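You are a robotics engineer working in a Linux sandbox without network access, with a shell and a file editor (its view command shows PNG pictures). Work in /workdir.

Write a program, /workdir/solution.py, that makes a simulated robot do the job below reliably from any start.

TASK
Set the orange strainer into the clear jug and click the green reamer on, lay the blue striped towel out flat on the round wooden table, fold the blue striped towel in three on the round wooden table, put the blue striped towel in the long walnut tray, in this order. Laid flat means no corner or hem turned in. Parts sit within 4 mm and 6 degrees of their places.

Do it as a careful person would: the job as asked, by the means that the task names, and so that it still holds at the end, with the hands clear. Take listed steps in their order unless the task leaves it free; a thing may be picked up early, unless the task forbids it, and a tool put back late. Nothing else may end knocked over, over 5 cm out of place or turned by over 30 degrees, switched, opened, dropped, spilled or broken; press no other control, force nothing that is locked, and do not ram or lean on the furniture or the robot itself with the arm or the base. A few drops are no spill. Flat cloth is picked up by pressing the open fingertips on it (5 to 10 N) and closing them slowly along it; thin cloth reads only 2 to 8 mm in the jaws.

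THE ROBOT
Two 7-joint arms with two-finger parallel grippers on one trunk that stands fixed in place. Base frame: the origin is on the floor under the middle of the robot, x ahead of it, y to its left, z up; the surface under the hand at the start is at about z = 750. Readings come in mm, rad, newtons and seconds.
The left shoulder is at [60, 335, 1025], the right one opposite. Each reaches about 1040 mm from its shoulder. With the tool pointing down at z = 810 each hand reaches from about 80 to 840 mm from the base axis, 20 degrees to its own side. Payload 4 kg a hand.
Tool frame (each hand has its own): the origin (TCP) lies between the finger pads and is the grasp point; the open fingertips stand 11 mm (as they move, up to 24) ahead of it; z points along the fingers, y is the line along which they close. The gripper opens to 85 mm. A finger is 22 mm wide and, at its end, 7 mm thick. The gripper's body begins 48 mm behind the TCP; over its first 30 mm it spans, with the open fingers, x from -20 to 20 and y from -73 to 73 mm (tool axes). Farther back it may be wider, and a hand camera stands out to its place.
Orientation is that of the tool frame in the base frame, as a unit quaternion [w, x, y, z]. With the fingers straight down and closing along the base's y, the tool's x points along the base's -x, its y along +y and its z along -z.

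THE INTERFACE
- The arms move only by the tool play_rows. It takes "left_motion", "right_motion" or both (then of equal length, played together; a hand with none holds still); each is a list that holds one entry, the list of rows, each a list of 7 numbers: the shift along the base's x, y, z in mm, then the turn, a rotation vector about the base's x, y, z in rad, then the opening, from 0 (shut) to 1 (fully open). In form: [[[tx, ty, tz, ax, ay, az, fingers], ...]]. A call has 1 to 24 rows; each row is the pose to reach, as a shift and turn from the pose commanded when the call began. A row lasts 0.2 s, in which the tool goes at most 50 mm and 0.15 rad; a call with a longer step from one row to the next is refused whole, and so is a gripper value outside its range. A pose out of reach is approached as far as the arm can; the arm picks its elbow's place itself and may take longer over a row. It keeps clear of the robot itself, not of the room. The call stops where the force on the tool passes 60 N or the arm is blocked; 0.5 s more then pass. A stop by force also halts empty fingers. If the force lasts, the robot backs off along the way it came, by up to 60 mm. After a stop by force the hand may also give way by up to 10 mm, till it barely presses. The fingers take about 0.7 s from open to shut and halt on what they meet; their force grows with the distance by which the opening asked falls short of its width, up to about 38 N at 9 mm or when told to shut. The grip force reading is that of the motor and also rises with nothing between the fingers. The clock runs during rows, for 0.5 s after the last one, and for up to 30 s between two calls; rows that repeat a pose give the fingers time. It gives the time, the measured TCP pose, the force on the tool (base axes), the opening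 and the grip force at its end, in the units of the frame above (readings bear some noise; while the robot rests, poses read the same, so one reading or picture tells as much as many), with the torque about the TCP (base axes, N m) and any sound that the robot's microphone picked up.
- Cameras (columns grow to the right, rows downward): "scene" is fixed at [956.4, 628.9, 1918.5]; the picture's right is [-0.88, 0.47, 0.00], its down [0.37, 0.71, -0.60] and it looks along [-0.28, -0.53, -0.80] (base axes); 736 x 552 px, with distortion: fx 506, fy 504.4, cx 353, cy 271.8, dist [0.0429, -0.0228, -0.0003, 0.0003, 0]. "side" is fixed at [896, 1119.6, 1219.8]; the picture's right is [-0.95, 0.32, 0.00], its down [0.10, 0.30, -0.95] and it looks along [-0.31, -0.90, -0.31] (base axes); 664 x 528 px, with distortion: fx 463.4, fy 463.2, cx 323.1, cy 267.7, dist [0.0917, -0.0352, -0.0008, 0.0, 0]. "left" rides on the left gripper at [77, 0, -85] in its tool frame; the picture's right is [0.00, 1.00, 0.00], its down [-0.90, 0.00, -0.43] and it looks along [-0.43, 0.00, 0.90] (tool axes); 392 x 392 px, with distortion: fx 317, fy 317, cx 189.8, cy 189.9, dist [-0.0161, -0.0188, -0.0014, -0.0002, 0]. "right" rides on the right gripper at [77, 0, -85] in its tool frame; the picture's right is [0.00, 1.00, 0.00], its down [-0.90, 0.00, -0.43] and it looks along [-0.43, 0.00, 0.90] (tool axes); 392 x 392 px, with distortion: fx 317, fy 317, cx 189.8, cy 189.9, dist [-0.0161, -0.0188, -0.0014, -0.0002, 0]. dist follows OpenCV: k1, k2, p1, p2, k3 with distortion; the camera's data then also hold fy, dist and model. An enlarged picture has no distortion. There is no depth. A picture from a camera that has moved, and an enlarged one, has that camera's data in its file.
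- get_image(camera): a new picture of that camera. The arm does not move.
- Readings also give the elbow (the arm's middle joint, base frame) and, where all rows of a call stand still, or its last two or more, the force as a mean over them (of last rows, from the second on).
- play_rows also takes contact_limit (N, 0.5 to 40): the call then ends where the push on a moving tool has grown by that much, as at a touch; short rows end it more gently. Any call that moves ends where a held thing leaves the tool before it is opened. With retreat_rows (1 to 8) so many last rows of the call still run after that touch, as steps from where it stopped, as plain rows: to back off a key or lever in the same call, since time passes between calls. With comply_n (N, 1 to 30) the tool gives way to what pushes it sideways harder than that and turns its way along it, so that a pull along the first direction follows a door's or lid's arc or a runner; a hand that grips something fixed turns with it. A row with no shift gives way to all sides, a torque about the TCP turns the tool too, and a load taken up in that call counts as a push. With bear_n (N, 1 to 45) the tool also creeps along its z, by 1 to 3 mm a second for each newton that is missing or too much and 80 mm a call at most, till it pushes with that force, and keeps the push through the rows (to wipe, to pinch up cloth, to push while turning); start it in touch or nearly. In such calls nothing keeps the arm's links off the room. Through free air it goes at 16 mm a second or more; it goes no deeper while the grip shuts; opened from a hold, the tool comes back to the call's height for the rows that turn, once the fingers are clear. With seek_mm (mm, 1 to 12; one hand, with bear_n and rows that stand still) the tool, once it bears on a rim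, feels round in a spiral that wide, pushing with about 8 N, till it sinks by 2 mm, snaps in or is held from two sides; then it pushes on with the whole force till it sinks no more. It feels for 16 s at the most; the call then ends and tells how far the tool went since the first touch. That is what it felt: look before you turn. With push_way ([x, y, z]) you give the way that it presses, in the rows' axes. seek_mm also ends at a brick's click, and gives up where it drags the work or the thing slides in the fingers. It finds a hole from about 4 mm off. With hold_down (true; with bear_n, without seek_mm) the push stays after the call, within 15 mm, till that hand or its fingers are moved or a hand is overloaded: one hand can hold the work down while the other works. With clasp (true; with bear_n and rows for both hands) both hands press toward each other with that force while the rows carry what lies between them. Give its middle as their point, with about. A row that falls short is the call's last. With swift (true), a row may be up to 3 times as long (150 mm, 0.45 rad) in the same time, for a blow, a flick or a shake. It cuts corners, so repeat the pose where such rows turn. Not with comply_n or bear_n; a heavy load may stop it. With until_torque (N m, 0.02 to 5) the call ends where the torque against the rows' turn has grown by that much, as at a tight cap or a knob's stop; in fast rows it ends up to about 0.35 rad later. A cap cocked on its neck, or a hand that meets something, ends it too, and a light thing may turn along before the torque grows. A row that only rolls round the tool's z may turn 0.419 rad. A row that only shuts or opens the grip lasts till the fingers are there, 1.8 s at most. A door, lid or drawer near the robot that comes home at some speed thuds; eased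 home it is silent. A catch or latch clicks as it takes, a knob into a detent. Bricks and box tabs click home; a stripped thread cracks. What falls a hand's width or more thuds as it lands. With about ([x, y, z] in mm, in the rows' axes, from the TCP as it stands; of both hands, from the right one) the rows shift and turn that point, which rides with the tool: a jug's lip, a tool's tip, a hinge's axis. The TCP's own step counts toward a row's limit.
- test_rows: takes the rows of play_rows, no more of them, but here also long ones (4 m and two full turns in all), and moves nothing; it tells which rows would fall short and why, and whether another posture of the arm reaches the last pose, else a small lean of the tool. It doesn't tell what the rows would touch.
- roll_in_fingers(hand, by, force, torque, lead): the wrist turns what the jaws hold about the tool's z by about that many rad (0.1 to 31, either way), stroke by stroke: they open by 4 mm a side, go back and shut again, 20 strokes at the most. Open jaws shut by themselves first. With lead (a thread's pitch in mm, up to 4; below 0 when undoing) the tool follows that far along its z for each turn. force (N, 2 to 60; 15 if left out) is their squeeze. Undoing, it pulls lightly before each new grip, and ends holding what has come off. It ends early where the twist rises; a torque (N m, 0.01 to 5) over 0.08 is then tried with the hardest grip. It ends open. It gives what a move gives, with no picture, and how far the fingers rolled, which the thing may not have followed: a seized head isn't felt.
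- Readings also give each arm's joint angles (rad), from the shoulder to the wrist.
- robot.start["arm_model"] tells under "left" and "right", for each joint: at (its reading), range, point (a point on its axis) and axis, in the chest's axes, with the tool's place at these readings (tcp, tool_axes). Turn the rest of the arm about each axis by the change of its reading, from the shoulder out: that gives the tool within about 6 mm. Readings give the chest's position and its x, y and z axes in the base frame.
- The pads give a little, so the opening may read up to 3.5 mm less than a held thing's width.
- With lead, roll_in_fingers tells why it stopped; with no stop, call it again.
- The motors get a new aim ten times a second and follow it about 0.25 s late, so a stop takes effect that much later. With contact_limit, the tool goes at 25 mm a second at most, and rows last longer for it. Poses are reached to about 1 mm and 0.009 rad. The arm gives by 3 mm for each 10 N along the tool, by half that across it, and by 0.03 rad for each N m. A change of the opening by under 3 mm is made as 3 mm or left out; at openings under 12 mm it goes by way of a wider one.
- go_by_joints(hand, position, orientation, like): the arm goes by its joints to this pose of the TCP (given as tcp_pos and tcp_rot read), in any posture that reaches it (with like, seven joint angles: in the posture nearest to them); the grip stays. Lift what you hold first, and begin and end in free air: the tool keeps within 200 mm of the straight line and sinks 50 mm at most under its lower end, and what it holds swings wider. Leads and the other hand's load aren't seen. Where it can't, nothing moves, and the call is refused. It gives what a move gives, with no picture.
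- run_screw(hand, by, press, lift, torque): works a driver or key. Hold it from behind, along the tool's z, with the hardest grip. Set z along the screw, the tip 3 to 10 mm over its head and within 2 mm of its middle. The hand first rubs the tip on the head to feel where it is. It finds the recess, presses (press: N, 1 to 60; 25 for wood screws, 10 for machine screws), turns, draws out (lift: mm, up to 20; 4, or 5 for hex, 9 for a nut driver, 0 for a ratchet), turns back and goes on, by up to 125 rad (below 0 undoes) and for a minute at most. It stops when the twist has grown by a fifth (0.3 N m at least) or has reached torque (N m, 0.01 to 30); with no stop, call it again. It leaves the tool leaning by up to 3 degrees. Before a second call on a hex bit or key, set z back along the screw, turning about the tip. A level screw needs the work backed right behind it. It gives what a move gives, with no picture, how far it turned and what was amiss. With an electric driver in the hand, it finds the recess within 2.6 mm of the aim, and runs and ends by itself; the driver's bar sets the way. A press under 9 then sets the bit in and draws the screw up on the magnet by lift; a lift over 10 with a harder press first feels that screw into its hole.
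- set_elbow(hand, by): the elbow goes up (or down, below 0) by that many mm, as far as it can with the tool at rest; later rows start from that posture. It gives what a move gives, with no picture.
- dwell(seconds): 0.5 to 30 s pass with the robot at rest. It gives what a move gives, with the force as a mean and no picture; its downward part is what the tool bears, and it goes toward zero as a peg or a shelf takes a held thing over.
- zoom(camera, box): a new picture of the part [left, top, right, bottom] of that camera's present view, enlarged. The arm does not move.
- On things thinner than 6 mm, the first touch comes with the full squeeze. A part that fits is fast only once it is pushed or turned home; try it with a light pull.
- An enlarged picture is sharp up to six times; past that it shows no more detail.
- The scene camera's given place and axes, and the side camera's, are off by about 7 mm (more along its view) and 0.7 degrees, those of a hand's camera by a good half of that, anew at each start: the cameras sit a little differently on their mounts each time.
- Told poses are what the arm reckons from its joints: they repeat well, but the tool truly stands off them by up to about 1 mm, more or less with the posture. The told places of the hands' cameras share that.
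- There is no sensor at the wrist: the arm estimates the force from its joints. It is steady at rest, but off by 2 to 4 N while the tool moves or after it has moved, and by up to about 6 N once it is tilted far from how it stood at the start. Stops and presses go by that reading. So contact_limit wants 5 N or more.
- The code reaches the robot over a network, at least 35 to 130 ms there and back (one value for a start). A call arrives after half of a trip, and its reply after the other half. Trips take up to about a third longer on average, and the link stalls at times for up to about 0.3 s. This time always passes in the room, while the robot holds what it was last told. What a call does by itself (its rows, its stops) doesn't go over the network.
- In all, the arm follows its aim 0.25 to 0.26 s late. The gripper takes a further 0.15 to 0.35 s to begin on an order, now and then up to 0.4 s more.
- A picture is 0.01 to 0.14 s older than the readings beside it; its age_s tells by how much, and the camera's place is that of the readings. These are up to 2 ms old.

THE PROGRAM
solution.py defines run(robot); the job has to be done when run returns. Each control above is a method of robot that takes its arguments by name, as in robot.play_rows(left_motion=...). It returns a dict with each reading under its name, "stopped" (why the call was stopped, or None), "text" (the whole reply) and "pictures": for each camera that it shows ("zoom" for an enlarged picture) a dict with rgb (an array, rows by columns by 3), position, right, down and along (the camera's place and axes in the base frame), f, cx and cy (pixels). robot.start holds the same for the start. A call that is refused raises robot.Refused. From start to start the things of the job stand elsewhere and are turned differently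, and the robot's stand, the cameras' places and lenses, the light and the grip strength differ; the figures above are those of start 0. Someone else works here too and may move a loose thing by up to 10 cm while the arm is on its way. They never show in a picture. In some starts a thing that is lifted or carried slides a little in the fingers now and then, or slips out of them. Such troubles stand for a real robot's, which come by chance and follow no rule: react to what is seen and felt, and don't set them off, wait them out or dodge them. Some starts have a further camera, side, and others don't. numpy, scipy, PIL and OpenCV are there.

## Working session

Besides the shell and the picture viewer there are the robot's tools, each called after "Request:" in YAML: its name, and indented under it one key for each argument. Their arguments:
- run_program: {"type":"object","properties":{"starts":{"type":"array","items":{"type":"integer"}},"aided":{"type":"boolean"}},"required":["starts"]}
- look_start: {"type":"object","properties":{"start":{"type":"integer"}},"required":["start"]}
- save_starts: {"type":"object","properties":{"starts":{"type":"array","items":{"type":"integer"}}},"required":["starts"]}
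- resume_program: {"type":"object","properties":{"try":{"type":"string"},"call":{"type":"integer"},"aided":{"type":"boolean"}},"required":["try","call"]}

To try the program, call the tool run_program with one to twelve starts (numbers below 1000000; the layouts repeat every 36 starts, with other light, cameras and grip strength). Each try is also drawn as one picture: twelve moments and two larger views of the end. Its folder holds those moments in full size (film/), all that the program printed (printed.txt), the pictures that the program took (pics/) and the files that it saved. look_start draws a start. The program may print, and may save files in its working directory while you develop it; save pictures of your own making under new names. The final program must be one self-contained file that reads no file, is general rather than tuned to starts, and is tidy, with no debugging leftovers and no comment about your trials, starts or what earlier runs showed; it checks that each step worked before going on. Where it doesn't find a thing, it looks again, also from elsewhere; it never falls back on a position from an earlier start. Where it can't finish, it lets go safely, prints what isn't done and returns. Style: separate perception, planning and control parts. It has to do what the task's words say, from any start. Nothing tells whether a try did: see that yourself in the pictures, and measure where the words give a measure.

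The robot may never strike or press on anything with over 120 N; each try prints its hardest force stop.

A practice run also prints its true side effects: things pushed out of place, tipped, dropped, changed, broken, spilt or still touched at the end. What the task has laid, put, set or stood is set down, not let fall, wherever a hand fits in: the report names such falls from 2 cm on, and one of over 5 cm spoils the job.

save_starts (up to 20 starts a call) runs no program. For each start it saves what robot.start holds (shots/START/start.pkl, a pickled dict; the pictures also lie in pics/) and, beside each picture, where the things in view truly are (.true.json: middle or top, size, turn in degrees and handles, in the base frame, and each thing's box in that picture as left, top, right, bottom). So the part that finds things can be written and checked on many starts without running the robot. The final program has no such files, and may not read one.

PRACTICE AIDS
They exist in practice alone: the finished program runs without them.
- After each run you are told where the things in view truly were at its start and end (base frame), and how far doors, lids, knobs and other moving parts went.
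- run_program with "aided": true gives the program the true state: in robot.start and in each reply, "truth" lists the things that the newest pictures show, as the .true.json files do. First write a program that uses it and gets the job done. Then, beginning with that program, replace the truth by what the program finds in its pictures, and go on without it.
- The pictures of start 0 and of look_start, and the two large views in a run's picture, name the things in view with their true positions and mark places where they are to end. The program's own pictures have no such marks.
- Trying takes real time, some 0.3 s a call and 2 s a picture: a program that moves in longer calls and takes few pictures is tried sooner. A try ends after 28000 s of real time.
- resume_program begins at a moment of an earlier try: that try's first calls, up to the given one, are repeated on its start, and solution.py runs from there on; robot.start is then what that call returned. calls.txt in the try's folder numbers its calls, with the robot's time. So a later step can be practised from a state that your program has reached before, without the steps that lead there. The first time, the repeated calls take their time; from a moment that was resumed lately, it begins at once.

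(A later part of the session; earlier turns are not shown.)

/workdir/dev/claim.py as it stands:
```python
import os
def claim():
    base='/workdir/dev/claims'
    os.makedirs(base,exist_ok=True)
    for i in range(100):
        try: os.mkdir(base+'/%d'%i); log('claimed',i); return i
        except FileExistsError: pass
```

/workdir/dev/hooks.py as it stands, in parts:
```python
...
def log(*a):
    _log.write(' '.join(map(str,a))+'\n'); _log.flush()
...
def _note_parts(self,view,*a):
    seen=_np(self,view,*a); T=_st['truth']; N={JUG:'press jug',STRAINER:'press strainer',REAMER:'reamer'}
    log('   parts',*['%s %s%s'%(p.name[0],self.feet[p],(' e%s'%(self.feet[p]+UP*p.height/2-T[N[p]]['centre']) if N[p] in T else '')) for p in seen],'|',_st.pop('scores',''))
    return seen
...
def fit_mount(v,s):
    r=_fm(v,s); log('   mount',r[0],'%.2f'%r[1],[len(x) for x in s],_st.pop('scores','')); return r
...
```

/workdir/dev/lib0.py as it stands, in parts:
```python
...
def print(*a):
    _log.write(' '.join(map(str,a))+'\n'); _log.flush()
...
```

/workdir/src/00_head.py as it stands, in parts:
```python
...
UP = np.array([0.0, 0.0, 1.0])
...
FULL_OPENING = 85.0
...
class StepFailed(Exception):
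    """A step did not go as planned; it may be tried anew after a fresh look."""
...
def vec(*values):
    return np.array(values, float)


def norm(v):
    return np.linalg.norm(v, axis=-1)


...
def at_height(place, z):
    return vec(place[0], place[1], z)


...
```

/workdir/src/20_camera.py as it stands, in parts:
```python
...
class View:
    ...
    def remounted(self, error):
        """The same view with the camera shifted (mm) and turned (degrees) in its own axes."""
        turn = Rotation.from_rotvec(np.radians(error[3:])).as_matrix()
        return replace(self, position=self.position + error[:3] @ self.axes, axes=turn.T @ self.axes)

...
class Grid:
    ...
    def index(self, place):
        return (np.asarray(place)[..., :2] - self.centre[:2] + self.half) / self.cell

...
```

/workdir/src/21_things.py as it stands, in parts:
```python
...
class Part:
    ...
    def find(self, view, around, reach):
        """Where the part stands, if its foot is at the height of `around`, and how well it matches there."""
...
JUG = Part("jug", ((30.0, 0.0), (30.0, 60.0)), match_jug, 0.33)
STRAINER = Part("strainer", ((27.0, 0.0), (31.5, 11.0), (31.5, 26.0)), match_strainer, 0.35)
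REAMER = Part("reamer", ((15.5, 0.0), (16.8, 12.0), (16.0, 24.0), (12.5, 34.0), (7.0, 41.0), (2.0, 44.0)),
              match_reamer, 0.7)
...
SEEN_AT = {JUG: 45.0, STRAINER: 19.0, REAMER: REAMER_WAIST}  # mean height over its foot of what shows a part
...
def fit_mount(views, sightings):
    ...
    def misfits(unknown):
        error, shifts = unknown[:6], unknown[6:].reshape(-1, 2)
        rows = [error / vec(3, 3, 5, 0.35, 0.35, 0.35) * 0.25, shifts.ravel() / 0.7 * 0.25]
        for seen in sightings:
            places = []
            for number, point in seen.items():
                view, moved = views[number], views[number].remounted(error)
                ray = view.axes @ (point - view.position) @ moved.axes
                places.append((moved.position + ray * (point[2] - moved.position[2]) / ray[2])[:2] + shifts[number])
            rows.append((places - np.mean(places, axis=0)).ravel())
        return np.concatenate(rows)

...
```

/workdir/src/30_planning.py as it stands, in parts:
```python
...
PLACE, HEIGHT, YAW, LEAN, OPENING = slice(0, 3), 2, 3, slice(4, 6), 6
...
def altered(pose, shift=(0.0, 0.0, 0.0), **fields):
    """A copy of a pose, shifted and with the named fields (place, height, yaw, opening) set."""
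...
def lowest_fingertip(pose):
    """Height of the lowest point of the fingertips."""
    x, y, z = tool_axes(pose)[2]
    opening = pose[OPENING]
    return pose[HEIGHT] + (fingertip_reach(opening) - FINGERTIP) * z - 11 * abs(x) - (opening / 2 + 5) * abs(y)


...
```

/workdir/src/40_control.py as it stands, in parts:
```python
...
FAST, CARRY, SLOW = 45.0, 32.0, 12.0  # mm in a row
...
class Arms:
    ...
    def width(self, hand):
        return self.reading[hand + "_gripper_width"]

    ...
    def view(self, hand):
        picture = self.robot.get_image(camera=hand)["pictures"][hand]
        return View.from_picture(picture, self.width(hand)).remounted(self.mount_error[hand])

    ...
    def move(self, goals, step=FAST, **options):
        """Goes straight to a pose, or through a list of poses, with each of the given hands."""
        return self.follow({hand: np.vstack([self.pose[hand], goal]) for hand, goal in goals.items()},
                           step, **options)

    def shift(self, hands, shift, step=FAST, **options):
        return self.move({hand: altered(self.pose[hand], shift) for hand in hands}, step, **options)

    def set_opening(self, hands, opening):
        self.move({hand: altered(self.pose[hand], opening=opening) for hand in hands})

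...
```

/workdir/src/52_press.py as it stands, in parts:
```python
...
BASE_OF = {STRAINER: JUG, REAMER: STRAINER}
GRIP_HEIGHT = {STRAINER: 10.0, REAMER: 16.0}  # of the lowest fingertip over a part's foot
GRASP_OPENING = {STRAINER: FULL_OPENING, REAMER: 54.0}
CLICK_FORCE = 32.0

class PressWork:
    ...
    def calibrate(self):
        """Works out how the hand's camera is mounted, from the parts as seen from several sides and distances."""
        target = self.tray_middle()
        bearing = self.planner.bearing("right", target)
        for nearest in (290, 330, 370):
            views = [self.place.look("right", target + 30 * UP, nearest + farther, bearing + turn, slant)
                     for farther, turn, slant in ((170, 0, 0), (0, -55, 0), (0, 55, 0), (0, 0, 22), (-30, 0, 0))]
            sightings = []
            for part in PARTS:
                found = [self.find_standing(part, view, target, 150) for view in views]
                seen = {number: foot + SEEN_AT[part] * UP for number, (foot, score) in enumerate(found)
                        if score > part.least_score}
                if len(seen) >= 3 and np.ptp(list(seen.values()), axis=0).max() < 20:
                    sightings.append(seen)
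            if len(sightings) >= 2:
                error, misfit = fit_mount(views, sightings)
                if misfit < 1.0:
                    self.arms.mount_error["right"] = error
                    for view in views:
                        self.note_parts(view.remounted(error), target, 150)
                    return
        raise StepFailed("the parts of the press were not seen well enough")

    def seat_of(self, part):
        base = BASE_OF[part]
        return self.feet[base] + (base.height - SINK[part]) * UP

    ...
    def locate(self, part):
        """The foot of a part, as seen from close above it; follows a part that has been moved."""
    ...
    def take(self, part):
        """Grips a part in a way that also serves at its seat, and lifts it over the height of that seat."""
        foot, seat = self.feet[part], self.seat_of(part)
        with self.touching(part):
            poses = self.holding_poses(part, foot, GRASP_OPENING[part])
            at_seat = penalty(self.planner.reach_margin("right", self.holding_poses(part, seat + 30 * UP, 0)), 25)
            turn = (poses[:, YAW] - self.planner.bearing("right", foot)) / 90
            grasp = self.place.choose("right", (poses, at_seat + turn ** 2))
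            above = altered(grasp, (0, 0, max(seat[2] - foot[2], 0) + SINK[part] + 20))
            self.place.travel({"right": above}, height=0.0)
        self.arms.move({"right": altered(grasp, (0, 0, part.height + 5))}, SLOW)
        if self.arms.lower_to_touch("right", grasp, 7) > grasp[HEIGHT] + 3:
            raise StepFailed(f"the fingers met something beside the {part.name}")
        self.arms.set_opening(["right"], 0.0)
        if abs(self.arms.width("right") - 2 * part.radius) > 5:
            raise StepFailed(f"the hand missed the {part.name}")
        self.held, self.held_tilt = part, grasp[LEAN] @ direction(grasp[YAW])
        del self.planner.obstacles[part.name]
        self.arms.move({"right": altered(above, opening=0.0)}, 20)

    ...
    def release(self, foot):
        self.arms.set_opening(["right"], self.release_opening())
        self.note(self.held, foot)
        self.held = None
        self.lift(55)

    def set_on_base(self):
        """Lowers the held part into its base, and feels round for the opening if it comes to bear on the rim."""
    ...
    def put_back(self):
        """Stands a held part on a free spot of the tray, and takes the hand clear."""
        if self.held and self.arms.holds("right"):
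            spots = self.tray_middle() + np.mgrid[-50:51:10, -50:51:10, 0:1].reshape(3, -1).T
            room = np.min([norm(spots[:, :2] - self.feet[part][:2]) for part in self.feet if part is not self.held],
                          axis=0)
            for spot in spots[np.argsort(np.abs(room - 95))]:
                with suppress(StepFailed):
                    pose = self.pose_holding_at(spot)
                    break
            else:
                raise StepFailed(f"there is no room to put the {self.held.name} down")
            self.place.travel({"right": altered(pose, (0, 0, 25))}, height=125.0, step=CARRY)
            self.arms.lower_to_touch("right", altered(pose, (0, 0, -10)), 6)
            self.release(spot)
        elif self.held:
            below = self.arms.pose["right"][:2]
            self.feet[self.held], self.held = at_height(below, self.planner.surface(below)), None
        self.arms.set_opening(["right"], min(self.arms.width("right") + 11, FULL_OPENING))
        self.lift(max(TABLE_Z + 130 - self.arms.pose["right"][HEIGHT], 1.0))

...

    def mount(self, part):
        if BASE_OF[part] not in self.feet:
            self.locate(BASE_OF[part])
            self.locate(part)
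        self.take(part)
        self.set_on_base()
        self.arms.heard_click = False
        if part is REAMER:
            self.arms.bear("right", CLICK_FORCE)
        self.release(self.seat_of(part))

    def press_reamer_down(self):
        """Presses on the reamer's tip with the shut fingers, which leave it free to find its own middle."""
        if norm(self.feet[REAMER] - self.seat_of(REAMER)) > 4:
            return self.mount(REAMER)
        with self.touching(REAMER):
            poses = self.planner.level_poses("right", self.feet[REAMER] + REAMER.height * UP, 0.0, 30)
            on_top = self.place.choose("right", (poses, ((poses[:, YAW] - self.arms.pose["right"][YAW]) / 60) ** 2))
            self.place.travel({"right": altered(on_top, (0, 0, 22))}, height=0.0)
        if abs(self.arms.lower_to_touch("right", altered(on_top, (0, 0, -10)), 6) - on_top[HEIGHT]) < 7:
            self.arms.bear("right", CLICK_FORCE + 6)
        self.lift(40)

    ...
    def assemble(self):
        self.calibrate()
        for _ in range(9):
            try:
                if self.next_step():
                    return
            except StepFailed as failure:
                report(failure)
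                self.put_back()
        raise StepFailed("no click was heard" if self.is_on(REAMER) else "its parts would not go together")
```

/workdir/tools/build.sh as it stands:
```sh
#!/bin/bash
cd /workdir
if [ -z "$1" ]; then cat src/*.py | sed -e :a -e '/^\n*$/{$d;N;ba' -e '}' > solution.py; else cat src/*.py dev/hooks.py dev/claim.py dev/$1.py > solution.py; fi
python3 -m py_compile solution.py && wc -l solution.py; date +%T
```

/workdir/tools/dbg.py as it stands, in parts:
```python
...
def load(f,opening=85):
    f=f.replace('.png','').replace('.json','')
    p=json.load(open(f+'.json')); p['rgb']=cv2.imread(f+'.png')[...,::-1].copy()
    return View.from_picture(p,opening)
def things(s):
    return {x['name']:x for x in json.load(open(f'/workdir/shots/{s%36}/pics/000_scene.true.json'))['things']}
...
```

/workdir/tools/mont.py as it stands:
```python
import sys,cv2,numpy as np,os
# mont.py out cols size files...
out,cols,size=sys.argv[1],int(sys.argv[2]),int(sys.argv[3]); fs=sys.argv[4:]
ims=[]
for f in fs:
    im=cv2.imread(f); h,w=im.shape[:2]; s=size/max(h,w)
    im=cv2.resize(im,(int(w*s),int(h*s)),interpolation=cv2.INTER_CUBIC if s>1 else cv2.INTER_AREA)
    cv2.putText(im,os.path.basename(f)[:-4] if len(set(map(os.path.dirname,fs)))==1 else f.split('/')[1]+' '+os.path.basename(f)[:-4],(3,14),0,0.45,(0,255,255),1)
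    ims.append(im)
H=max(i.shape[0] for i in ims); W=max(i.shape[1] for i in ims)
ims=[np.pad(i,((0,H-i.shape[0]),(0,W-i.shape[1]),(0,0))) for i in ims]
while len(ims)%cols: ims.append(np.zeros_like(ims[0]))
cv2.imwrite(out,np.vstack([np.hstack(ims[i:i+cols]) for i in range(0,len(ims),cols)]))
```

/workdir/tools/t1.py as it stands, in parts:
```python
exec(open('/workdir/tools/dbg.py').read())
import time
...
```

```bash
cd /workdir; for d in runs/039_*; do echo == $d; grep 'mount' $d/log.txt | cut -c1-170; done; for s in 13 29 60; do echo; grep -v '  J ' runs/039_start$s/log.txt | grep 'parts' | tail -n +5 | cut -d'|' -f1| cut -c1-150; done
```

```text
== runs/039_start107
   mount [ -3.4  -2.2 -12.7   0.    0.2  -0.2] 0.77 [5, 5, 5]  j0.63 j0.54 j0.53 j0.58 j0.56 s0.67 s0.69 s0.69 s0.56 s0.70 r0.91 r0.88 r0.88 r0.89 r0.87
== runs/039_start12
   mount [-0.4  2.9 -1.5 -0.3 -0.1 -0.1] 1.36 [5, 5, 5]  j0.45 j0.54 j0.48 j0.62 j0.56 s0.61 s0.69 s0.64 s0.52 s0.69 r0.96 r0.95 r0.94 r0.96 r0.94
   mount [-0.3  2.   4.7 -0.5 -0.1 -0.1] 1.29 [5, 5, 5]  j0.56 j0.50 j0.49 j0.61 j0.52 s0.59 s0.63 s0.65 s0.52 s0.68 r0.96 r0.95 r0.95 r0.96 r0.95
   mount [ 0.   2.6 -2.2 -0.5 -0.2 -0.2] 0.95 [5, 5, 5]  j0.51 j0.40 j0.47 j0.58 j0.54 s0.57 s0.61 s0.62 s0.52 s0.66 r0.96 r0.95 r0.95 r0.97 r0.95
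== runs/039_start13
   mount [-0.2 -0.3  5.6 -0.1 -0.2 -0. ] 0.32 [5, 5, 5]  j0.57 j0.63 j0.59 j0.62 j0.54 s0.63 s0.68 s0.69 s0.54 s0.69 r0.97 r0.96 r0.96 r0.97 r0.96
== runs/039_start24
   mount [-1.5 -0.8  2.6 -0.4 -0.2 -0.9] 1.41 [5, 5, 5]  j0.55 j0.50 j0.52 j0.55 j0.54 s0.51 s0.51 s0.56 s0.41 s0.58 r0.76 r0.81 r0.87 r0.90 r0.89
   mount [-1.3 -1.3 -2.  -0.5 -0.2 -0.9] 1.50 [5, 5, 5]  j0.45 j0.52 j0.56 j0.55 j0.49 s0.47 s0.52 s0.58 s0.43 s0.56 r0.72 r0.79 r0.85 r0.89 r0.84
   mount [-1.3 -3.2  3.9 -0.8 -0.2 -0.8] 2.23 [5, 5, 5]  j0.52 j0.46 j0.59 j0.55 j0.58 s0.47 s0.49 s0.56 s0.44 s0.59 r0.77 r0.76 r0.84 r0.88 r0.88
== runs/039_start29
   mount [ 0.4 -4.5 -3.8 -0.2  0.3  0.3] 0.76 [5, 5, 5]  j0.36 j0.43 j0.58 j0.57 j0.51 s0.61 s0.70 s0.66 s0.54 s0.67 r0.93 r0.90 r0.90 r0.92 r0.89
== runs/039_start37
   mount [-1.5 -1.  -1.4 -0.2  0.1 -0. ] 0.60 [5, 5, 5]  j0.51 j0.62 j0.60 j0.60 j0.57 s0.63 s0.71 s0.69 s0.59 s0.70 r0.96 r0.91 r0.91 r0.94 r0.90
== runs/039_start4
   mount [ 3.5 -5.8 -4.1 -0.3 -0.4 -0.1] 0.67 [5, 5, 5]  j0.57 j0.62 j0.56 j0.63 j0.56 s0.62 s0.70 s0.70 s0.56 s0.71 r0.91 r0.89 r0.89 r0.91 r0.89
== runs/039_start60
   mount [-2.5  2.   4.  -0.   0.1 -0. ] 0.35 [5, 5, 5]  j0.54 j0.63 j0.58 j0.64 j0.58 s0.62 s0.69 s0.67 s0.57 s0.70 r0.97 r0.96 r0.96 r0.97 r0.95
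== runs/039_start65
   mount [ 0.5  0.4 -2.  -0.4 -0.5  0.4] 1.28 [5, 5, 5]  j0.48 j0.70 j0.66 j0.71 j0.67 s0.64 s0.75 s0.74 s0.60 s0.76 r0.96 r0.91 r0.92 r0.95 r0.91
   mount [ 0.  -0.3  1.5 -0.6 -0.4  0.5] 1.77 [5, 5, 5]  j0.49 j0.70 j0.66 j0.70 j0.67 s0.63 s0.73 s0.73 s0.58 s0.74 r0.96 r0.92 r0.92 r0.95 r0.92
   mount [-0.3  0.2  9.9 -0.4 -0.3  0.5] 1.98 [5, 5, 5]  j0.50 j0.71 j0.67 j0.68 j0.68 s0.62 s0.72 s0.71 s0.56 s0.73 r0.95 r0.92 r0.92 r0.95 r0.92
== runs/039_start7
   mount [-3.   4.4  3.8 -0.3  0.3 -0.4] 0.53 [5, 5, 5]  j0.60 j0.59 j0.61 j0.57 j0.55 s0.65 s0.71 s0.71 s0.59 s0.72 r0.95 r0.94 r0.94 r0.97 r0.94
== runs/039_start75
   mount [ 2.4 -3.1  0.8 -0.2 -0.2  0.4] 1.13 [3, 5, 5]  j0.31 j0.54 j0.38 j0.53 j0.31 s0.62 s0.70 s0.67 s0.59 s0.71 r0.89 r0.91 r0.88 r0.92 r0.88
   mount [-0.2 -2.2  7.  -0.   0.2  0.2] 1.58 [5, 5, 5]  j0.33 j0.52 j0.46 j0.56 j0.40 s0.62 s0.67 s0.67 s0.55 s0.71 r0.88 r0.92 r0.88 r0.92 r0.89
   mount [ 1.3 -3.6  1.1 -0.3 -0.   0.3] 1.43 [5, 5, 5]  j0.38 j0.49 j0.45 j0.53 j0.50 s0.58 s0.66 s0.65 s0.53 s0.69 r0.90 r0.92 r0.89 r0.92 r0.88
== runs/039_start88
   mount [ 0.2 -0.6 -5.  -0.1  0.3 -0.3] 1.18 [5, 5, 5]  j0.48 j0.56 j0.56 j0.61 j0.56 s0.61 s0.67 s0.65 s0.50 s0.67 r0.90 r0.90 r0.88 r0.92 r0.90
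   mount [ 0.1 -1.9  3.1 -0.3  0.3 -0.5] 1.16 [5, 5, 5]  j0.56 j0.49 j0.54 j0.58 j0.58 s0.59 s0.63 s0.65 s0.50 s0.67 r0.93 r0.89 r0.88 r0.92 r0.89
   mount [ 0.1 -0.9 -0.1 -0.2  0.2 -0.6] 1.32 [5, 5, 5]  j0.53 j0.54 j0.51 j0.50 j0.57 s0.59 s0.64 s0.63 s0.51 s0.64 r0.91 r0.91 r0.89 r0.93 r0.91

   parts j [666.2   9.7 754. ] e[0.2 0.7 0. ] s [751.7   9.2 754. ] e[0.7 0.2 0. ] r [706.8  94.2 754. ] e[0.8 0.2 0. ] 
   parts s [751.8   9.2 754. ] e[0.8 0.2 0. ] 
   parts j [666.9  10.1 754. ] e[0.9 1.1 0. ] 
   parts j [666.7   9.8 754. ] e[-0.3  0.8  0. ] s [666.7   9.8 804. ] e[ 0.7 -0.2  0. ] r [706.6  94.1 754. ] e[0.6 0.1 0. ] 
   parts r [706.5  94.6 754. ] e[0.5 0.6 0. ] 
   parts j [667.    9.8 754. ] e[0.  0.8 0. ] s [667.    9.8 804. ] e[ 1.  -0.2  0. ] 
   parts j [668.7  10.4 754. ] e[-0.3 -0.6  0. ] s [668.7  10.4 804. ] e[0.7 0.4 0. ] r [669.   11.5 816. ] e[1.  1.5 0. ] 
   parts j [668.9  10.5 754. ] e[-0.1 -0.5  0. ] s [668.9  10.5 804. ] e[0.9 0.5 0. ] r [668.8  11.4 816. ] e[0.8 1.4 0. ] 

   parts j [516.3   9.  754. ] e[0.3 0.  0. ] s [599.4   9.6 754. ] e[-1.6  0.6  0. ] r [555.9  92.7 754. ] e[-0.1 -1.3  0. ] 
   parts s [601.1   8.6 754. ] e[ 0.1 -0.4  0. ] 
   parts j [515.5   7.8 754. ] e[-0.5 -1.2  0. ] 
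   parts j [516.1   8.1 754. ] e[ 0.1 -0.9  0. ] s [516.1   8.1 804. ] e[0.1 0.1 0. ] r [555.   91.2 754. ] e[-1.  -2.8  0. ] 
   parts r [556.3  93.6 754. ] e[ 0.3 -0.4  0. ] 
   parts j [515.2   7.1 754. ] e[-0.8 -1.9  0. ] s [515.2   7.1 804. ] e[-0.8 -0.9  0. ] 
   parts j [514.9   6.5 754. ] e[-0.1  0.5  0. ] s [514.9   6.5 804. ] e[-0.1  0.5  0. ] r [515.5   7.2 816. ] e[0.5 1.2 0. ] 
   parts j [514.7   6.1 754. ] e[-0.3  0.1  0. ] s [514.7   6.1 804. ] e[-0.3  0.1  0. ] r [514.9   6.7 816. ] e[-0.1  0.7  0. ] 

   parts j [666.8  59.  754. ] e[0.8 0.  0. ] s [750.   58.9 754. ] e[-1.  -0.1  0. ] r [706.2 142.6 754. ] e[ 0.2 -1.4  0. ] 
   parts s [751.   58.4 754. ] e[ 0.  -0.6  0. ] 
   parts j [665.8  57.4 754. ] e[-0.2 -1.6  0. ] 
   parts j [666.7  57.3 754. ] e[ 0.7 -0.7  0. ] s [666.7  57.3 804. ] e[ 0.7 -0.7  0. ] r [705.8 141.3 754. ] e[-0.2 -2.7  0. ] 
   parts r [706.1 143.3 754. ] e[ 0.1 -0.7  0. ] 
   parts j [666.4  57.2 754. ] e[ 0.4 -0.8  0. ] s [666.4  57.2 804. ] e[ 0.4 -0.8  0. ] 
   parts j [669.   58.3 754. ] e[ 0.  -1.7  0. ] s [669.   58.3 804. ] e[ 0.  -0.7  0. ] r [668.9  59.  816. ] e[-0.1  0.   0. ] 
   parts j [668.9  58.5 754. ] e[-0.1 -1.5  0. ] s [668.9  58.5 804. ] e[-0.1 -0.5  0. ] r [668.8  59.2 816. ] e[-0.2  0.2  0. ] 
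```

```bash
cd /workdir && cat > /tmp/cal.py <<'EOF'
exec(open('/workdir/tools/dbg.py').read())
N={JUG:'press jug',STRAINER:'press strainer',REAMER:'reamer'}
D={}
for d in sorted(glob.glob('/workdir/runs/039_*')):
    s=int(d.split('start')[1]); T=things(s)
    fs=sorted(glob.glob(d+'/pics/*_right.png'))[4:9]; views=[load(f) for f in fs]
    tr={p:at_height(T[N[p]]['centre'],754) for p in N}
    D[s]=(fs,{p.name:[p.find(v,tr[p],30) for v in views] for p in N},{p.name:tr[p] for p in N})
pickle.dump(D,open('/tmp/cal.pkl','wb'))
for s,(fs,F,tr) in D.items():
    print(s,'f %.0f'%load(fs[0]).focal[0],tr['jug'])
    for n in F: print('   ',n[0],*[str((f-tr[n])[:2]-np.mean([(F[m][i][0]-tr[m])[:2] for m in F],axis=0)) for i,(f,sc) in enumerate(F[n])])
EOF
python3 /tmp/cal.py; cat runs/039_start24/pics/004_right.json
```

```text
107 f 317 [ 616. -141.  754.]
    j [0.7 0.2] [2.4 1.7] [2.3 1.6] [1.9 0.8] [1.3 0.8]
    s [-1.   0.6] [-2.   0.7] [-2.   0.8] [-2.2  1.4] [-1.6  1.3]
    r [ 0.3 -0.8] [-0.3 -2.3] [-0.3 -2.3] [ 0.3 -2.1] [ 0.3 -2.1]
12 f 317 [ 616. -141.  754.]
    j [0.4 0.5] [0.5 0.4] [0.8 0.2] [0.8 0.7] [0.5 0.4]
    s [-0.3 -0.1] [-0.3  0.4] [-0.6  0.6] [-1.7 -0.2] [-0.4  0.5]
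    r [-0.1 -0.3] [-0.1 -0.8] [-0.1 -0.8] [ 0.9 -0.5] [-0.1 -0.9]
13 f 317 [666.   9. 754.]
    j [-0.7  0.1] [-1.2 -0.2] [-1.1 -0.3] [-0.7  0.1] [-1.4 -0.4]
    s [ 0.1 -0.9] [ 0.6 -0.6] [ 0.5 -0.5] [ 0.4 -1.1] [ 1.  -0.5]
    r [0.6 0.7] [0.6 0.8] [0.5 0.8] [0.3 1. ] [0.5 0.9]
24 f 317 [666.  59. 754.]
    j [-0.4 -0.5] [-1.4  0.5] [-0.6  0.7] [ 0.4 -0.7] [-1.2  0.4]
    s [-0.  -0.4] [1.1 0.2] [-0.2 -0.9] [-1.3 -1. ] [ 0.7 -0.4]
    r [0.5 0.9] [ 0.3 -0.7] [0.9 0.3] [0.9 1.7] [0.4 0. ]
29 f 317 [516.   9. 754.]
    j [1.5 0.3] [1.3 0.4] [1.4 0.3] [0.7 0.1] [1.1 0.3]
    s [-1.2  0.6] [-1.3  1.1] [-1.4  1.4] [-0.5  1.7] [-1.3  1.4]
    r [-0.3 -0.9] [-0.1 -1.5] [ 0.1 -1.6] [-0.2 -1.7] [ 0.3 -1.8]
37 f 317 [516.  59. 754.]
    j [1.5 0.8] [1.  0.5] [0.9 0.4] [1.1 0.3] [1.1 0.5]
    s [-1.2  0.2] [-1.1  0.9] [-1.2  1. ] [-0.9  1. ] [-1.3  1.1]
    r [-0.3 -1. ] [ 0.1 -1.4] [ 0.3 -1.4] [-0.2 -1.2] [ 0.2 -1.6]
4 f 317 [666.   9. 754.]
    j [0.9 0.7] [1.4 0.7] [ 0.4 -0.2] [0.5 0. ] [1.1 0.8]
    s [-0.5 -0.4] [-0.9  0.4] [-0.6  0.8] [-0.3  0.9] [-0.7  0.3]
    r [-0.4 -0.3] [-0.4 -1. ] [ 0.1 -0.6] [-0.2 -1. ] [-0.4 -1.1]
60 f 317 [666.  59. 754.]
    j [0.3 0.9] [-0.3  0.5] [-0.2  0.4] [0.  0.5] [-0.3  0.4]
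    s [-0.7 -0.6] [-0.3 -0.1] [-0.4 -0.2] [-0.3 -0.6] [-0.2 -0.1]
    r [ 0.5 -0.3] [ 0.6 -0.4] [ 0.5 -0.2] [0.3 0.1] [ 0.5 -0.2]
65 f 317 [516.   9. 754.]
    j [0.3 1.1] [-0.   1.1] [0.5 0.2] [-1.1  0.5] [0.1 0.8]
    s [-0.6 -1.1] [-0.2 -0.4] [-0.5  0.2] [1.5 0. ] [-0.4 -0.1]
    r [ 0.3 -0.1] [ 0.2 -0.7] [ 0.1 -0.4] [-0.4 -0.5] [ 0.3 -0.7]
7 f 317 [566.   9. 754.]
    j [-0.6  0.3] [-1.   0.2] [-0.8  0. ] [-0.3 -0.4] [-0.9 -0. ]
    s [ 0.3 -0.6] [ 0.6 -0.5] [ 0.4 -0.6] [ 0.1 -1.1] [ 0.6 -0.5]
    r [0.4 0.3] [0.3 0.3] [0.4 0.6] [0.2 1.5] [0.3 0.5]
75 f 317 [616. -91. 754.]
    j [ 1.9 -0. ] [ 0.1 -0.1] [-0.5 -1.4] [-0.   0.4] [-0.9 -1.8]
    s [-1.2 -0.2] [-0.3  0.3] [-0.1  0.9] [ 0.1 -0. ] [0.3 1. ]
    r [-0.7  0.2] [ 0.2 -0.1] [0.5 0.5] [-0.1 -0.4] [0.6 0.8]
88 f 317 [ 616. -141.  754.]
    j [-0.3  0.1] [-0.2  0.9] [0.3 0.5] [0.8 0.7] [0.2 0.6]
    s [-0.5 -0.1] [-0.5 -0.3] [-0.9  0.2] [-2.1 -0.3] [-0.8  0.1]
    r [0.8 0. ] [ 0.6 -0.6] [ 0.6 -0.7] [ 1.2 -0.4] [ 0.6 -0.8]cat: runs/039_start24/pics/004_right.json: No such file or directory
```

```bash
cd /workdir && cat > /tmp/a.py <<'EOF'
exec(open('/workdir/tools/dbg.py').read())
D=pickle.load(open('/tmp/cal.pkl','rb')); P={p.name:p for p in (JUG,STRAINER,REAMER)}
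def back(view,err,point):
    moved=view.remounted(err); ray=view.axes@(point-view.position)@moved.axes
    return (moved.position+ray*(point[2]-moved.position[2])/ray[2])[:2]
for s,(fs,F,tr) in D.items():
    views=[load(f) for f in fs]; out=[]
    for use in ((0,1,2,3,4),(0,1,2,4)):
        sg=[{i:F[n][i][0]+SEEN_AT[P[n]]*UP for i in use if F[n][i][1]>P[n].least_score} for n in F]
        e,m=fit_mount(views,sg)
        E=np.array([back(views[4],e,F[n][4][0]+SEEN_AT[P[n]]*UP)-tr[n][:2] for n in F]); R=np.array([tr[n][:2] for n in F]); R-=R.mean(0)
        out.append('%s %.1f mean%s zerr %.1f'%(e,m,E.mean(0),(E*R).sum()/(R*R).sum()*260))
    print(s,*out,sep='  | ')
EOF
python3 /tmp/a.py
```

```text
107  | [ -3.5  -2.2 -12.6   0.    0.2  -0.2] 0.8 mean[0.2 0.3] zerr 2.7  | [ -2.6  -1.9 -12.7   0.    0.1  -0. ] 0.7 mean[-0.1 -0.1] zerr 2.8
12  | [-0.4  2.7 -1.6 -0.3 -0.1 -0.1] 1.4 mean[ 2.3 -1. ] zerr -2.0  | [-0.8  3.1 -2.8 -0.4 -0.   0. ] 0.4 mean[ 1.5 -1.3] zerr -1.0
13  | [-0.3 -0.3  5.4 -0.1 -0.2 -0. ] 0.3 mean[0.4 0.4] zerr -0.0  | [-0.5 -0.8  4.7 -0.1 -0.1  0. ] 0.4 mean[0.4 0.4] zerr 0.6
24  | [-2.7  1.1  1.6 -0.1 -0.  -1. ] 1.4 mean[ 2.2 -0.5] zerr 0.8  | [-1.1  1.3 -0.5 -0.2 -0.4 -0. ] 0.8 mean[ 1.8 -0.9] zerr 2.9
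29  | [ 0.5 -4.5 -3.5 -0.2  0.3  0.3] 0.8 mean[-0.6 -0.3] zerr -4.5  | [ 0.5 -3.9 -3.3 -0.1  0.3  0. ] 0.4 mean[-0.4 -0.2] zerr -4.5
37  | [-1.5 -1.1 -1.4 -0.2  0.2 -0. ] 0.6 mean[ 0.9 -0.3] zerr -6.2  | [-1.4 -0.9 -1.4 -0.2  0.1 -0. ] 0.6 mean[ 0.9 -0.3] zerr -6.1
4  | [ 3.6 -5.7 -4.2 -0.3 -0.4 -0.1] 0.7 mean[0.2 0. ] zerr -1.3  | [ 3.8 -4.7 -3.8 -0.1 -0.5 -0. ] 0.7 mean[0.2 0. ] zerr -1.5
60  | [-2.5  2.   4.2 -0.   0.1 -0. ] 0.4 mean[-0.2 -0.3] zerr -4.6  | [-2.3  2.   3.7 -0.   0.1  0. ] 0.4 mean[-0.3 -0.4] zerr -4.1
65  | [ 0.5  0.4 -1.5 -0.5 -0.5  0.4] 1.3 mean[ 0.  -1.6] zerr -1.4  | [ 0.3  0.7 -1.9 -0.3 -0.4  0. ] 0.7 mean[ 0.3 -1.3] zerr -0.9
7  | [-2.9  4.5  3.7 -0.2  0.2 -0.4] 0.6 mean[0.3 1.1] zerr -0.6  | [-1.9  4.2  2.8 -0.3  0.1  0. ] 0.2 mean[0.3 1. ] zerr 0.3
75  | [ 2.7 -2.3  0.2 -0.1 -0.3  0.4] 1.0 mean[ 0.9 -1.8] zerr 3.2  | [ 1.5 -2.7 -2.4 -0.2 -0.   0. ] 0.6 mean[ 0.8 -1.8] zerr 5.8
88  | [ 0.3 -0.6 -5.  -0.1  0.3 -0.3] 1.2 mean[ 0.4 -0.7] zerr 1.4  | [ 0.2 -0.9 -6.2 -0.3  0.3  0. ] 0.3 mean[-0.3 -0.9] zerr 2.5
```

```bash
cd /workdir && grep -v '  J ' runs/039_start37/log.txt | sed -n '/>> take/,$p' | cut -d'|' -f1-2 | cut -c1-260 | sed -n '22,125p'
```

```text
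   parts r [556.9 143.9 754. ] e[ 0.9 -0.1  0. ] |  j0.28 j0.28 s0.00 r0.89 s0.00
>> take call 36 t73
     37   76.5 n9 | r [555.8 143.9 889. ] F[3.3 0.4 0.5] w54.4 g0 s-9
     38   77.8 n4 | r [556.2 143.8 842.1] F[ 1.9 -0.4  1.2] w54.4 g0 s-8
     39   81.0 n13 | r [556.2 143.8 816.5] F[ 0.9 -0.1  0.8] w54.4 g0 s-8
     40   83.9 n12 | r [555.9 143.5 792.7] F[ 2.3 -0.2  0. ] w54.4 g0 s-8
     41   85.8 n1 | r [555.9 143.5 792.7] F[ 2.6 -0.2 -0.2] w32.4 g27 s-8
     42   87.3 n5 | r [556.1 143.9 890.3] F[ 1.4 -0.4 -0.4] w31.3 g27 s-9
>> set_on_base call 42 t87
>> locate call 42 t87
     43   89.5 n7 | r [471.5  19.4 901.1] F[ 1.5  0.2 -0.7] w28.8 g27 s-3
   parts j [515.2  57.  754. ] e[-0.8 -1.   0. ] s [515.2  57.  804. ] e[ 0.2 -1.   0. ] |  j0.30 s0.18 s0.73
     45   91.4 n4 | r [514.4  57.3 883.2] F[2.6 0.8 0.6] w28.8 g26 s-4
     46   94.5 n19 | r [514.5  57.2 865.7] F[ 1.3 -1.   1.5] w28.8 g27 s-4 stopped in row 12 (right hand): CONTACT
     47   95.9 n11 | r [514.7  57.3 865.6] F[ 2.2 -0.9  1.8] w28.8 g27 s-4 stopped in row 4 (right hand): CONTACT
     48  113.0 n12 | r [520.3  57.4 865.5] F[2.5 0.5 5.8] w28.8 g27 s-4 the right tool went since the first touch: [5.6, 0.3, 0.0]
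     49  113.8 n1 | r [519.4  57.  865.8] F[2.9 1.1 1.8] w28.8 g26 s-4
     50  115.1 n4 | r [519.7  55.3 902.6] F[ 1.8  0.6 -0.9] w28.8 g27 s-4
!! set_on_base: StepFailed('the reamer does not go into its place')
FAILED the reamer does not go into its place
>> put_back call 50 t115
     51  117.4 n7 | r [588.5 117.2 818.3] F[0.8 0.8 0.2] w28.8 g27 s-4
     52  120.3 n18 | r [588.  117.7 802.5] F[ 2.7 -0.3  0.4] w28.8 g27 s-5 stopped in row 12 (right hand): CONTACT
     53  121.8 n10 | r [588.  117.5 802.4] F[1.1 0.  0.2] w28.8 g27 s-5 stopped in row 4 (right hand): CONTACT
>> release call 53 t122
     54  123.1 n1 | r [588.  117.2 802. ] F[ 2.1  0.2 -0.6] w44.6 g0 s-5
     55  124.7 n5 | r [588.3 117.3 857.6] F[ 2.7 -0.2 -1.3] w44.6 g0 s-5
     56  125.8 n1 | r [588.4 117.3 857.7] F[ 2.8 -0.1 -1.3] w55.4 g0 s-5
     57  127.3 n4 | r [588.  116.7 904.2] F[ 3.5  0.5 -0.4] w55.4 g0 s-5
>> locate call 57 t127
     58  130.0 n9 | r [489.9  35.9 890. ] F[ 0.8 -0.1  1. ] w85.3 g0 s-3
   parts j [519.8  56.4 754. ] e[ 0.8 -0.6  0. ] s [519.8  56.4 804. ] e[0.8 0.4 0. ] r [587.4 115.4 754. ] e[-1.6 -1.6  0. ] |  j0.31 s0.17 r0.91 s0.73 r0.50
>> locate call 59 t130
     60  132.6 n7 | r [562.7  94.4 857.4] F[ 4.1 -1.1  1.5] w85.3 g0 s-4
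   parts r [589.9 117.3 754. ] e[0.9 0.3 0. ] |  j0.00 s0.00 r0.88 s0.00
>> take call 61 t133
     62  135.4 n8 | r [589.7 118.3 887.8] F[1.4 0.3 0.1] w54.4 g0 s-6
     63  136.7 n4 | r [590.  117.6 840.1] F[ 2.2 -0.3 -1. ] w54.0 g0 s-5
     64  139.9 n13 | r [589.7 117.2 815.2] F[ 2.5  0.9 -0.2] w54.0 g0 s-5
     65  142.8 n12 | r [589.9 117.5 791.5] F[ 3.2 -1.3  0.3] w54.0 g0 s-5
     66  144.5 n1 | r [589.9 117.5 791.7] F[ 3.1 -1.4  0.6] w32.4 g27 s-5
     67  145.8 n5 | r [590.1 117.7 876.1] F[ 1.5 -0.5 -0.3] w0.0 g18 s-5 stopped in row 5 (right hand): the held thing left the tool; the commanded pose is now the measured one
!! take: Slipped('what was held has slipped')
FAILED what was held has slipped
>> put_back call 67 t146
     68  146.9 n1 | r [590.1 117.6 876.4] F[ 2.7 -0.7 -0.7] w10.8 g0 s-6
     69  148.1 n3 | r [589.9 117.5 904.4] F[ 0.8  0.4 -0.6] w10.8 g0 s-6
>> locate call 69 t148
     70  150.7 n9 | r [494.7  35.7 890.8] F[ 3.7  0.4 -0.5] w85.0 g0 s-3
   parts j [520.2  55.9 754. ] e[ 1.2 -1.1  0. ] s [520.2  55.9 804. ] e[ 1.2 -0.1  0. ] r [588.  113.7 754. ] e[-1.  -2.3  0. ] |  j0.31 s0.18 r0.90 s0.72 r0.51
>> locate call 71 t151
     72  153.0 n6 | r [563.6  92.2 857.8] F[ 0.9 -0.7 -0.1] w85.0 g0 s-4
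   parts r [590.1 116.1 754. ] e[1.1 0.1 0. ] |  j0.00 s0.00 r0.87 s0.00
>> take call 73 t153
     74  155.8 n8 | r [590.7 116.6 888. ] F[ 2.5 -0.4 -0.5] w54.4 g0 s-6
     75  157.2 n4 | r [590.3 115.9 840.7] F[ 4.  -1.1 -0.2] w54.4 g0 s-5
     76  160.4 n13 | r [590.8 116.3 815.6] F[ 2.1  0.4 -0.5] w54.4 g0 s-5
     77  163.3 n12 | r [590.7 116.3 791.5] F[ 3.3 -0.7 -1.1] w54.4 g0 s-5
     78  165.2 n1 | r [590.7 116.4 791.9] F[ 3.1 -0.5 -1. ] w32.4 g27 s-5
     79  167.5 n5 | r [590.6 116.1 887.7] F[ 1.7 -0.7 -1.1] w32.4 g27 s-6
>> set_on_base call 79 t168
>> locate call 79 t168
     80  169.7 n7 | r [476.1  18.3 900.3] F[2.6 0.4 0.2] w32.4 g26 s-4
   parts j [518.9  55.5 754. ] e[-0.1 -1.5  0. ] s [518.9  55.5 804. ] e[-0.1 -0.5  0. ] |  j0.29 s0.19 s0.72
     82  171.4 n4 | r [520.1  54.9 882.2] F[ 2.6  0.5 -0.1] w32.4 g27 s-5
     83  174.1 n19 | r [520.   55.  866.2] F[1.1 0.2 1.8] w32.4 g27 s-5 stopped in row 11 (right hand): CONTACT
     84  175.4 n11 | r [520.3  55.3 865.5] F[ 1.4  1.  -0.9] w32.4 g26 s-5 stopped in row 4 (right hand): CONTACT
     85  193.2 n12 | r [518.4  50.1 855.4] F[ 4.7 -1.1  8. ] w32.4 g26 s-5 the right tool went since the first touch: [-2.1, -5.3, 0.0]
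     86  193.9 n1 | r [514.6  49.9 855.5] F[ 3.5 -0.9  0.1] w32.4 g27 s-5
     87  196.9 n12 | r [517.9  52.9 853.9] F[-2.  -2.6 31.7] w32.4 g27 s-5 heard: snap
     88  197.8 n2 | r [515.2  50.3 854.4] F[ 3.4 -0.1  1.2] w32.4 g27 s-5
>> release call 88 t198
     89  199.1 n1 | r [515.   50.2 853.2] F[ 2.9 -0.4 -0.9] w44.3 g0 s-5
     90  200.7 n5 | r [514.7  49.9 908.8] F[ 1.  -0.5  0. ] w44.3 g0 s-5
>> locate call 90 t201
     91  203.4 n9 | r [494.1  34.3 890.1] F[ 1.3 -0.2  0. ] w85.3 g0 s-4
   parts j [515.2  49.2 754. ] e[0.2 0.2 0. ] s [515.2  49.2 804. ] e[1.2 0.2 0. ] r [515.6  50.1 816. ] e[1.6 1.1 0. ] |  j0.20 s0.19 r0.46 s0.56 r0.89
>> locate call 92 t203
     93  205.1 n4 | r [490.2  28.8 920. ] F[ 1.7 -0.1  0.1] w85.3 g0 s-4
   parts j [514.6  48.8 754. ] e[-0.4 -0.2  0. ] s [514.6  48.8 804. ] e[ 0.6 -0.2  0. ] r [514.9  49.3 816. ] e[0.9 0.3 0. ] |  j0.21 s0.18 r0.47 s0.57 r0.93
PRESS DONE
```

```bash
cd /workdir && ls runs/039_start37/pics/*_right.png | tail -n +10 | tr '\n' ' '; python3 tools/mont.py view/m.png 5 330 $(ls runs/039_start37/pics/*_right.png | tail -n +10 | head -12) $(ls runs/039_start107/pics/*_right.png | tail -n +10 | head -3); grep -v '  J ' runs/039_start107/log.txt | sed -n '/>> locate/,$p' | cut -d'|' -f1-2 | cut -c1-200 | head -30
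```

```text
runs/039_start37/pics/026_right.png runs/039_start37/pics/035_right.png runs/039_start37/pics/044_right.png runs/039_start37/pics/046_right.png runs/039_start37/pics/057_right.png runs/039_start37/pics/076_right.png runs/039_start37/pics/078_right.png runs/039_start37/pics/091_right.png runs/039_start37/pics/093_right.png runs/039_start37/pics/103_right.png runs/039_start37/pics/116_right.png runs/039_start37/pics/118_right.png >> locate call 19 t42
     20   47.6 n6 | r [ 669.4 -149.7  840.3] F[ 2.  -1.2 -2.1] w85.2 g0 s11
   parts s [ 701.  -140.3  754. ] e[0.  0.7 0. ] |  j0.00 s0.77 r0.00 s0.00
>> take call 21 t48
     22   51.6 n13 | r [ 699.2 -139.3  864.3] F[ 1.9 -0.9 -1.6] w85.2 g0 s34
     23   53.2 n5 | r [ 699.  -139.1  814.5] F[ 0.1 -1.2  1.2] w85.2 g0 s35
     24   57.0 n16 | r [ 698.4 -139.   783.3] F[ 1.8 -1.1 -1.3] w85.2 g0 s34
     25   58.9 n1 | r [ 700.6 -138.6  790.3] F[0.7 0.2 9. ] w35.5 g44 s34
!! take: StepFailed('the hand missed the strainer')
FAILED the hand missed the strainer
>> put_back call 25 t59
     26   60.4 n1 | r [ 700.3 -138.8  790.3] F[ 0.7 -0.2  1.2] w47.3 g0 s33
     27   63.0 n10 | r [ 699.1 -140.2  904.3] F[-0.2 -1.1 -2.1] w47.3 g0 s34
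>> locate call 27 t63
     28   66.9 n14 | r [ 669.3 -148.4  839.3] F[ 1.3 -1.3 -1. ] w85.2 g0 s18
   parts s [ 703.1 -122.6  754. ] e[0.1 1.4 0. ] |  j0.00 s0.77 r0.00 s0.00
     30   69.5 n7 | r [ 671.8 -132.5  840.2] F[ 0.4 -0.4 -0.8] w85.2 g0 s18
   parts s [ 702.9 -123.3  754. ] e[-0.1  0.7  0. ] |  j0.00 s0.77 r0.00 s0.00
>> take call 31 t70
     32   72.5 n9 | r [ 704.  -122.6  861.9] F[ 0.2  0.8 -1.8] w85.2 g0 s32
     33   74.0 n5 | r [ 703.4 -122.2  812.7] F[ 1.  -0.9  3.5] w85.2 g0 s31
     34   77.8 n16 | r [ 703.6 -122.5  782.2] F[1.1 0.5 1.6] w85.2 g0 s30
     35   79.7 n1 | r [ 703.7 -122.7  782.4] F[1.1 0.8 1.6] w62.9 g43 s30
     36   81.1 n4 | r [ 703.6 -123.1  862.1] F[ 0.7 -0.9 -1.1] w62.9 g44 s30
>> set_on_base call 36 t81
>> locate call 36 t81
     37   83.2 n7 | r [ 559.9 -158.8  884.7] F[ 0.7 -0.1 -0.3] w62.9 g43 s20
   parts j [ 616.9 -139.1  754. ] e[0.9 1.9 0. ] |  j0.62 r0.00
     39   84.9 n4 | r [ 617.8 -137.5  855.8] F[-0.8 -0.5 -0.7] w62.9 g43 s24
     40   87.4 n17 | r [ 618.  -137.2  842.1] F[ 1.1 -0.5  0.4] w62.9 g43 s23 stopped in row 10 (right hand): CONTACT
```

View /workdir/view/m.png

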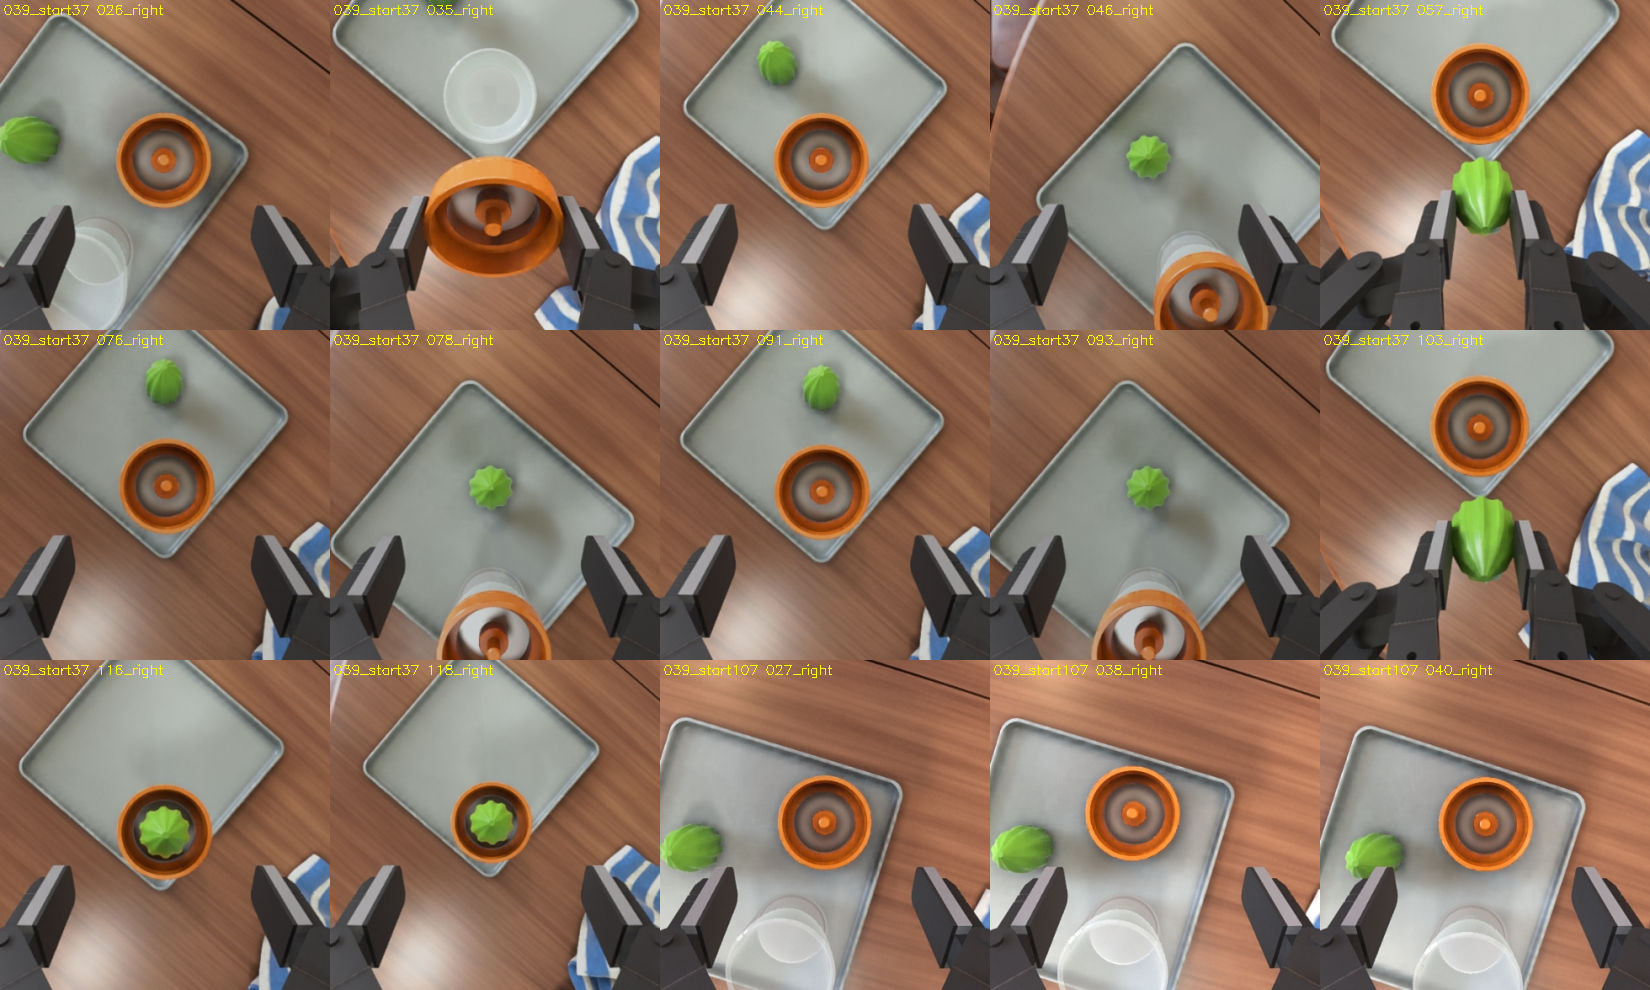

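```bash
cd /workdir && python3 - <<'EOF'
s=open('/workdir/src/52_press.py').read()
s=s.replace("GRIP_HEIGHT = {STRAINER: 10.0, REAMER: 16.0}","GRIP_HEIGHT = {STRAINER: 5.0, REAMER: 8.5}")
s=s.replace("CLICK_FORCE = 32.0","CLICK_FORCE = 34.0")
s=s.replace("((170, 0, 0), (0, -55, 0), (0, 55, 0), (0, 0, 22), (-30, 0, 0))","((170, 0, 0), (0, -55, 0), (0, 55, 0), (0, 0, 12), (-30, 0, 0))")
s=s.replace("if misfit < 1.0:","if misfit < 2.5:")
s=s.replace('''        self.arms.move({"right": altered(grasp, (0, 0, part.height + 5))}, SLOW)
''','''        self.arms.move({"right": altered(grasp, (0, 0, part.height + 10))}, SLOW)
        again, score = part.find(self.arms.view("right"), foot, 10)
        if score < 0.7 * part.least_score or norm(again - foot) > 6:
            raise StepFailed(f"the {part.name} is no longer where it was seen")
''')
a=s.index('    def mount(self'); b=s.index('    def press_reamer_down')
s=s[:a]+'''    def mount(self, part):
        if BASE_OF[part] not in self.feet:
            self.locate(BASE_OF[part])
            self.locate(part)
        self.take(part)
        self.set_on_base()
        if part is REAMER:  # the fingers have no room to open inside the strainer
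            pose, rim = self.arms.pose["right"], self.feet[STRAINER][2] + STRAINER.height
            sunk = rim + 1 - lowest_fingertip(altered(pose, opening=2 * REAMER.radius))
            self.arms.shift(["right"], (0, 0, max(sunk, 0)), SLOW)
        self.release(self.seat_of(part))

'''+s[b:]
s=s.replace("on_top[HEIGHT]) < 7:","on_top[HEIGHT]) < 10:").replace("CLICK_FORCE + 6","CLICK_FORCE").replace("altered(on_top, (0, 0, 22))","altered(on_top, (0, 0, 25))")
s=s.replace("for _ in range(9):","for _ in range(12):")
s=s.replace('''        self.arms.set_opening(["right"], min(self.arms.width("right") + 11, FULL_OPENING))
''','''        self.arms.set_opening(["right"], min(self.arms.width("right") + 11, FULL_OPENING))
''')
open('/workdir/src/52_press.py','w').write(s)
s=open('/workdir/src/21_things.py').read()
s=s.replace("vec(3, 3, 5, 0.35, 0.35, 0.35)","vec(3, 3, 7, 0.35, 0.35, 0.35)")
open('/workdir/src/21_things.py','w').write(s)
EOF
tools/build.sh p1
cat > tools/res.py <<'EOF'
# compact view of a batch: printed + key log lines
import sys,glob,re
for d in sorted(glob.glob('/workdir/runs/%s_*'%sys.argv[1]),key=lambda d:int(d.split('start')[1])):
    L=open(d+'/log.txt').read().split('\n')
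    ev=[]
    for l in L:
        if l.startswith('>> '):
            n=l.split()[1]
            if n not in ('locate','release','pinch','let_go','calibrate'): ev.append(n+'@'+l.split()[3])
        elif l.startswith('FAILED'): ev.append('<'+l[7:70]+'>')
        elif 'first touch' in l: ev.append('bear'+re.search(r'touch: (\[.*?\])',l).group(1))
        elif l.startswith('## shape'): ev.append('#'+' '.join(l.split()[2:5])+' '+l.split()[-1])
        elif l and l[0].isupper(): ev.append(l[:100])
        if 'heard' in l: ev.append('*'+l.split('heard:')[1][:14].strip())
    print(d.split('/')[-1],' '.join(ev))
EOF
```

```text
1657 solution.py
17:58:08
```

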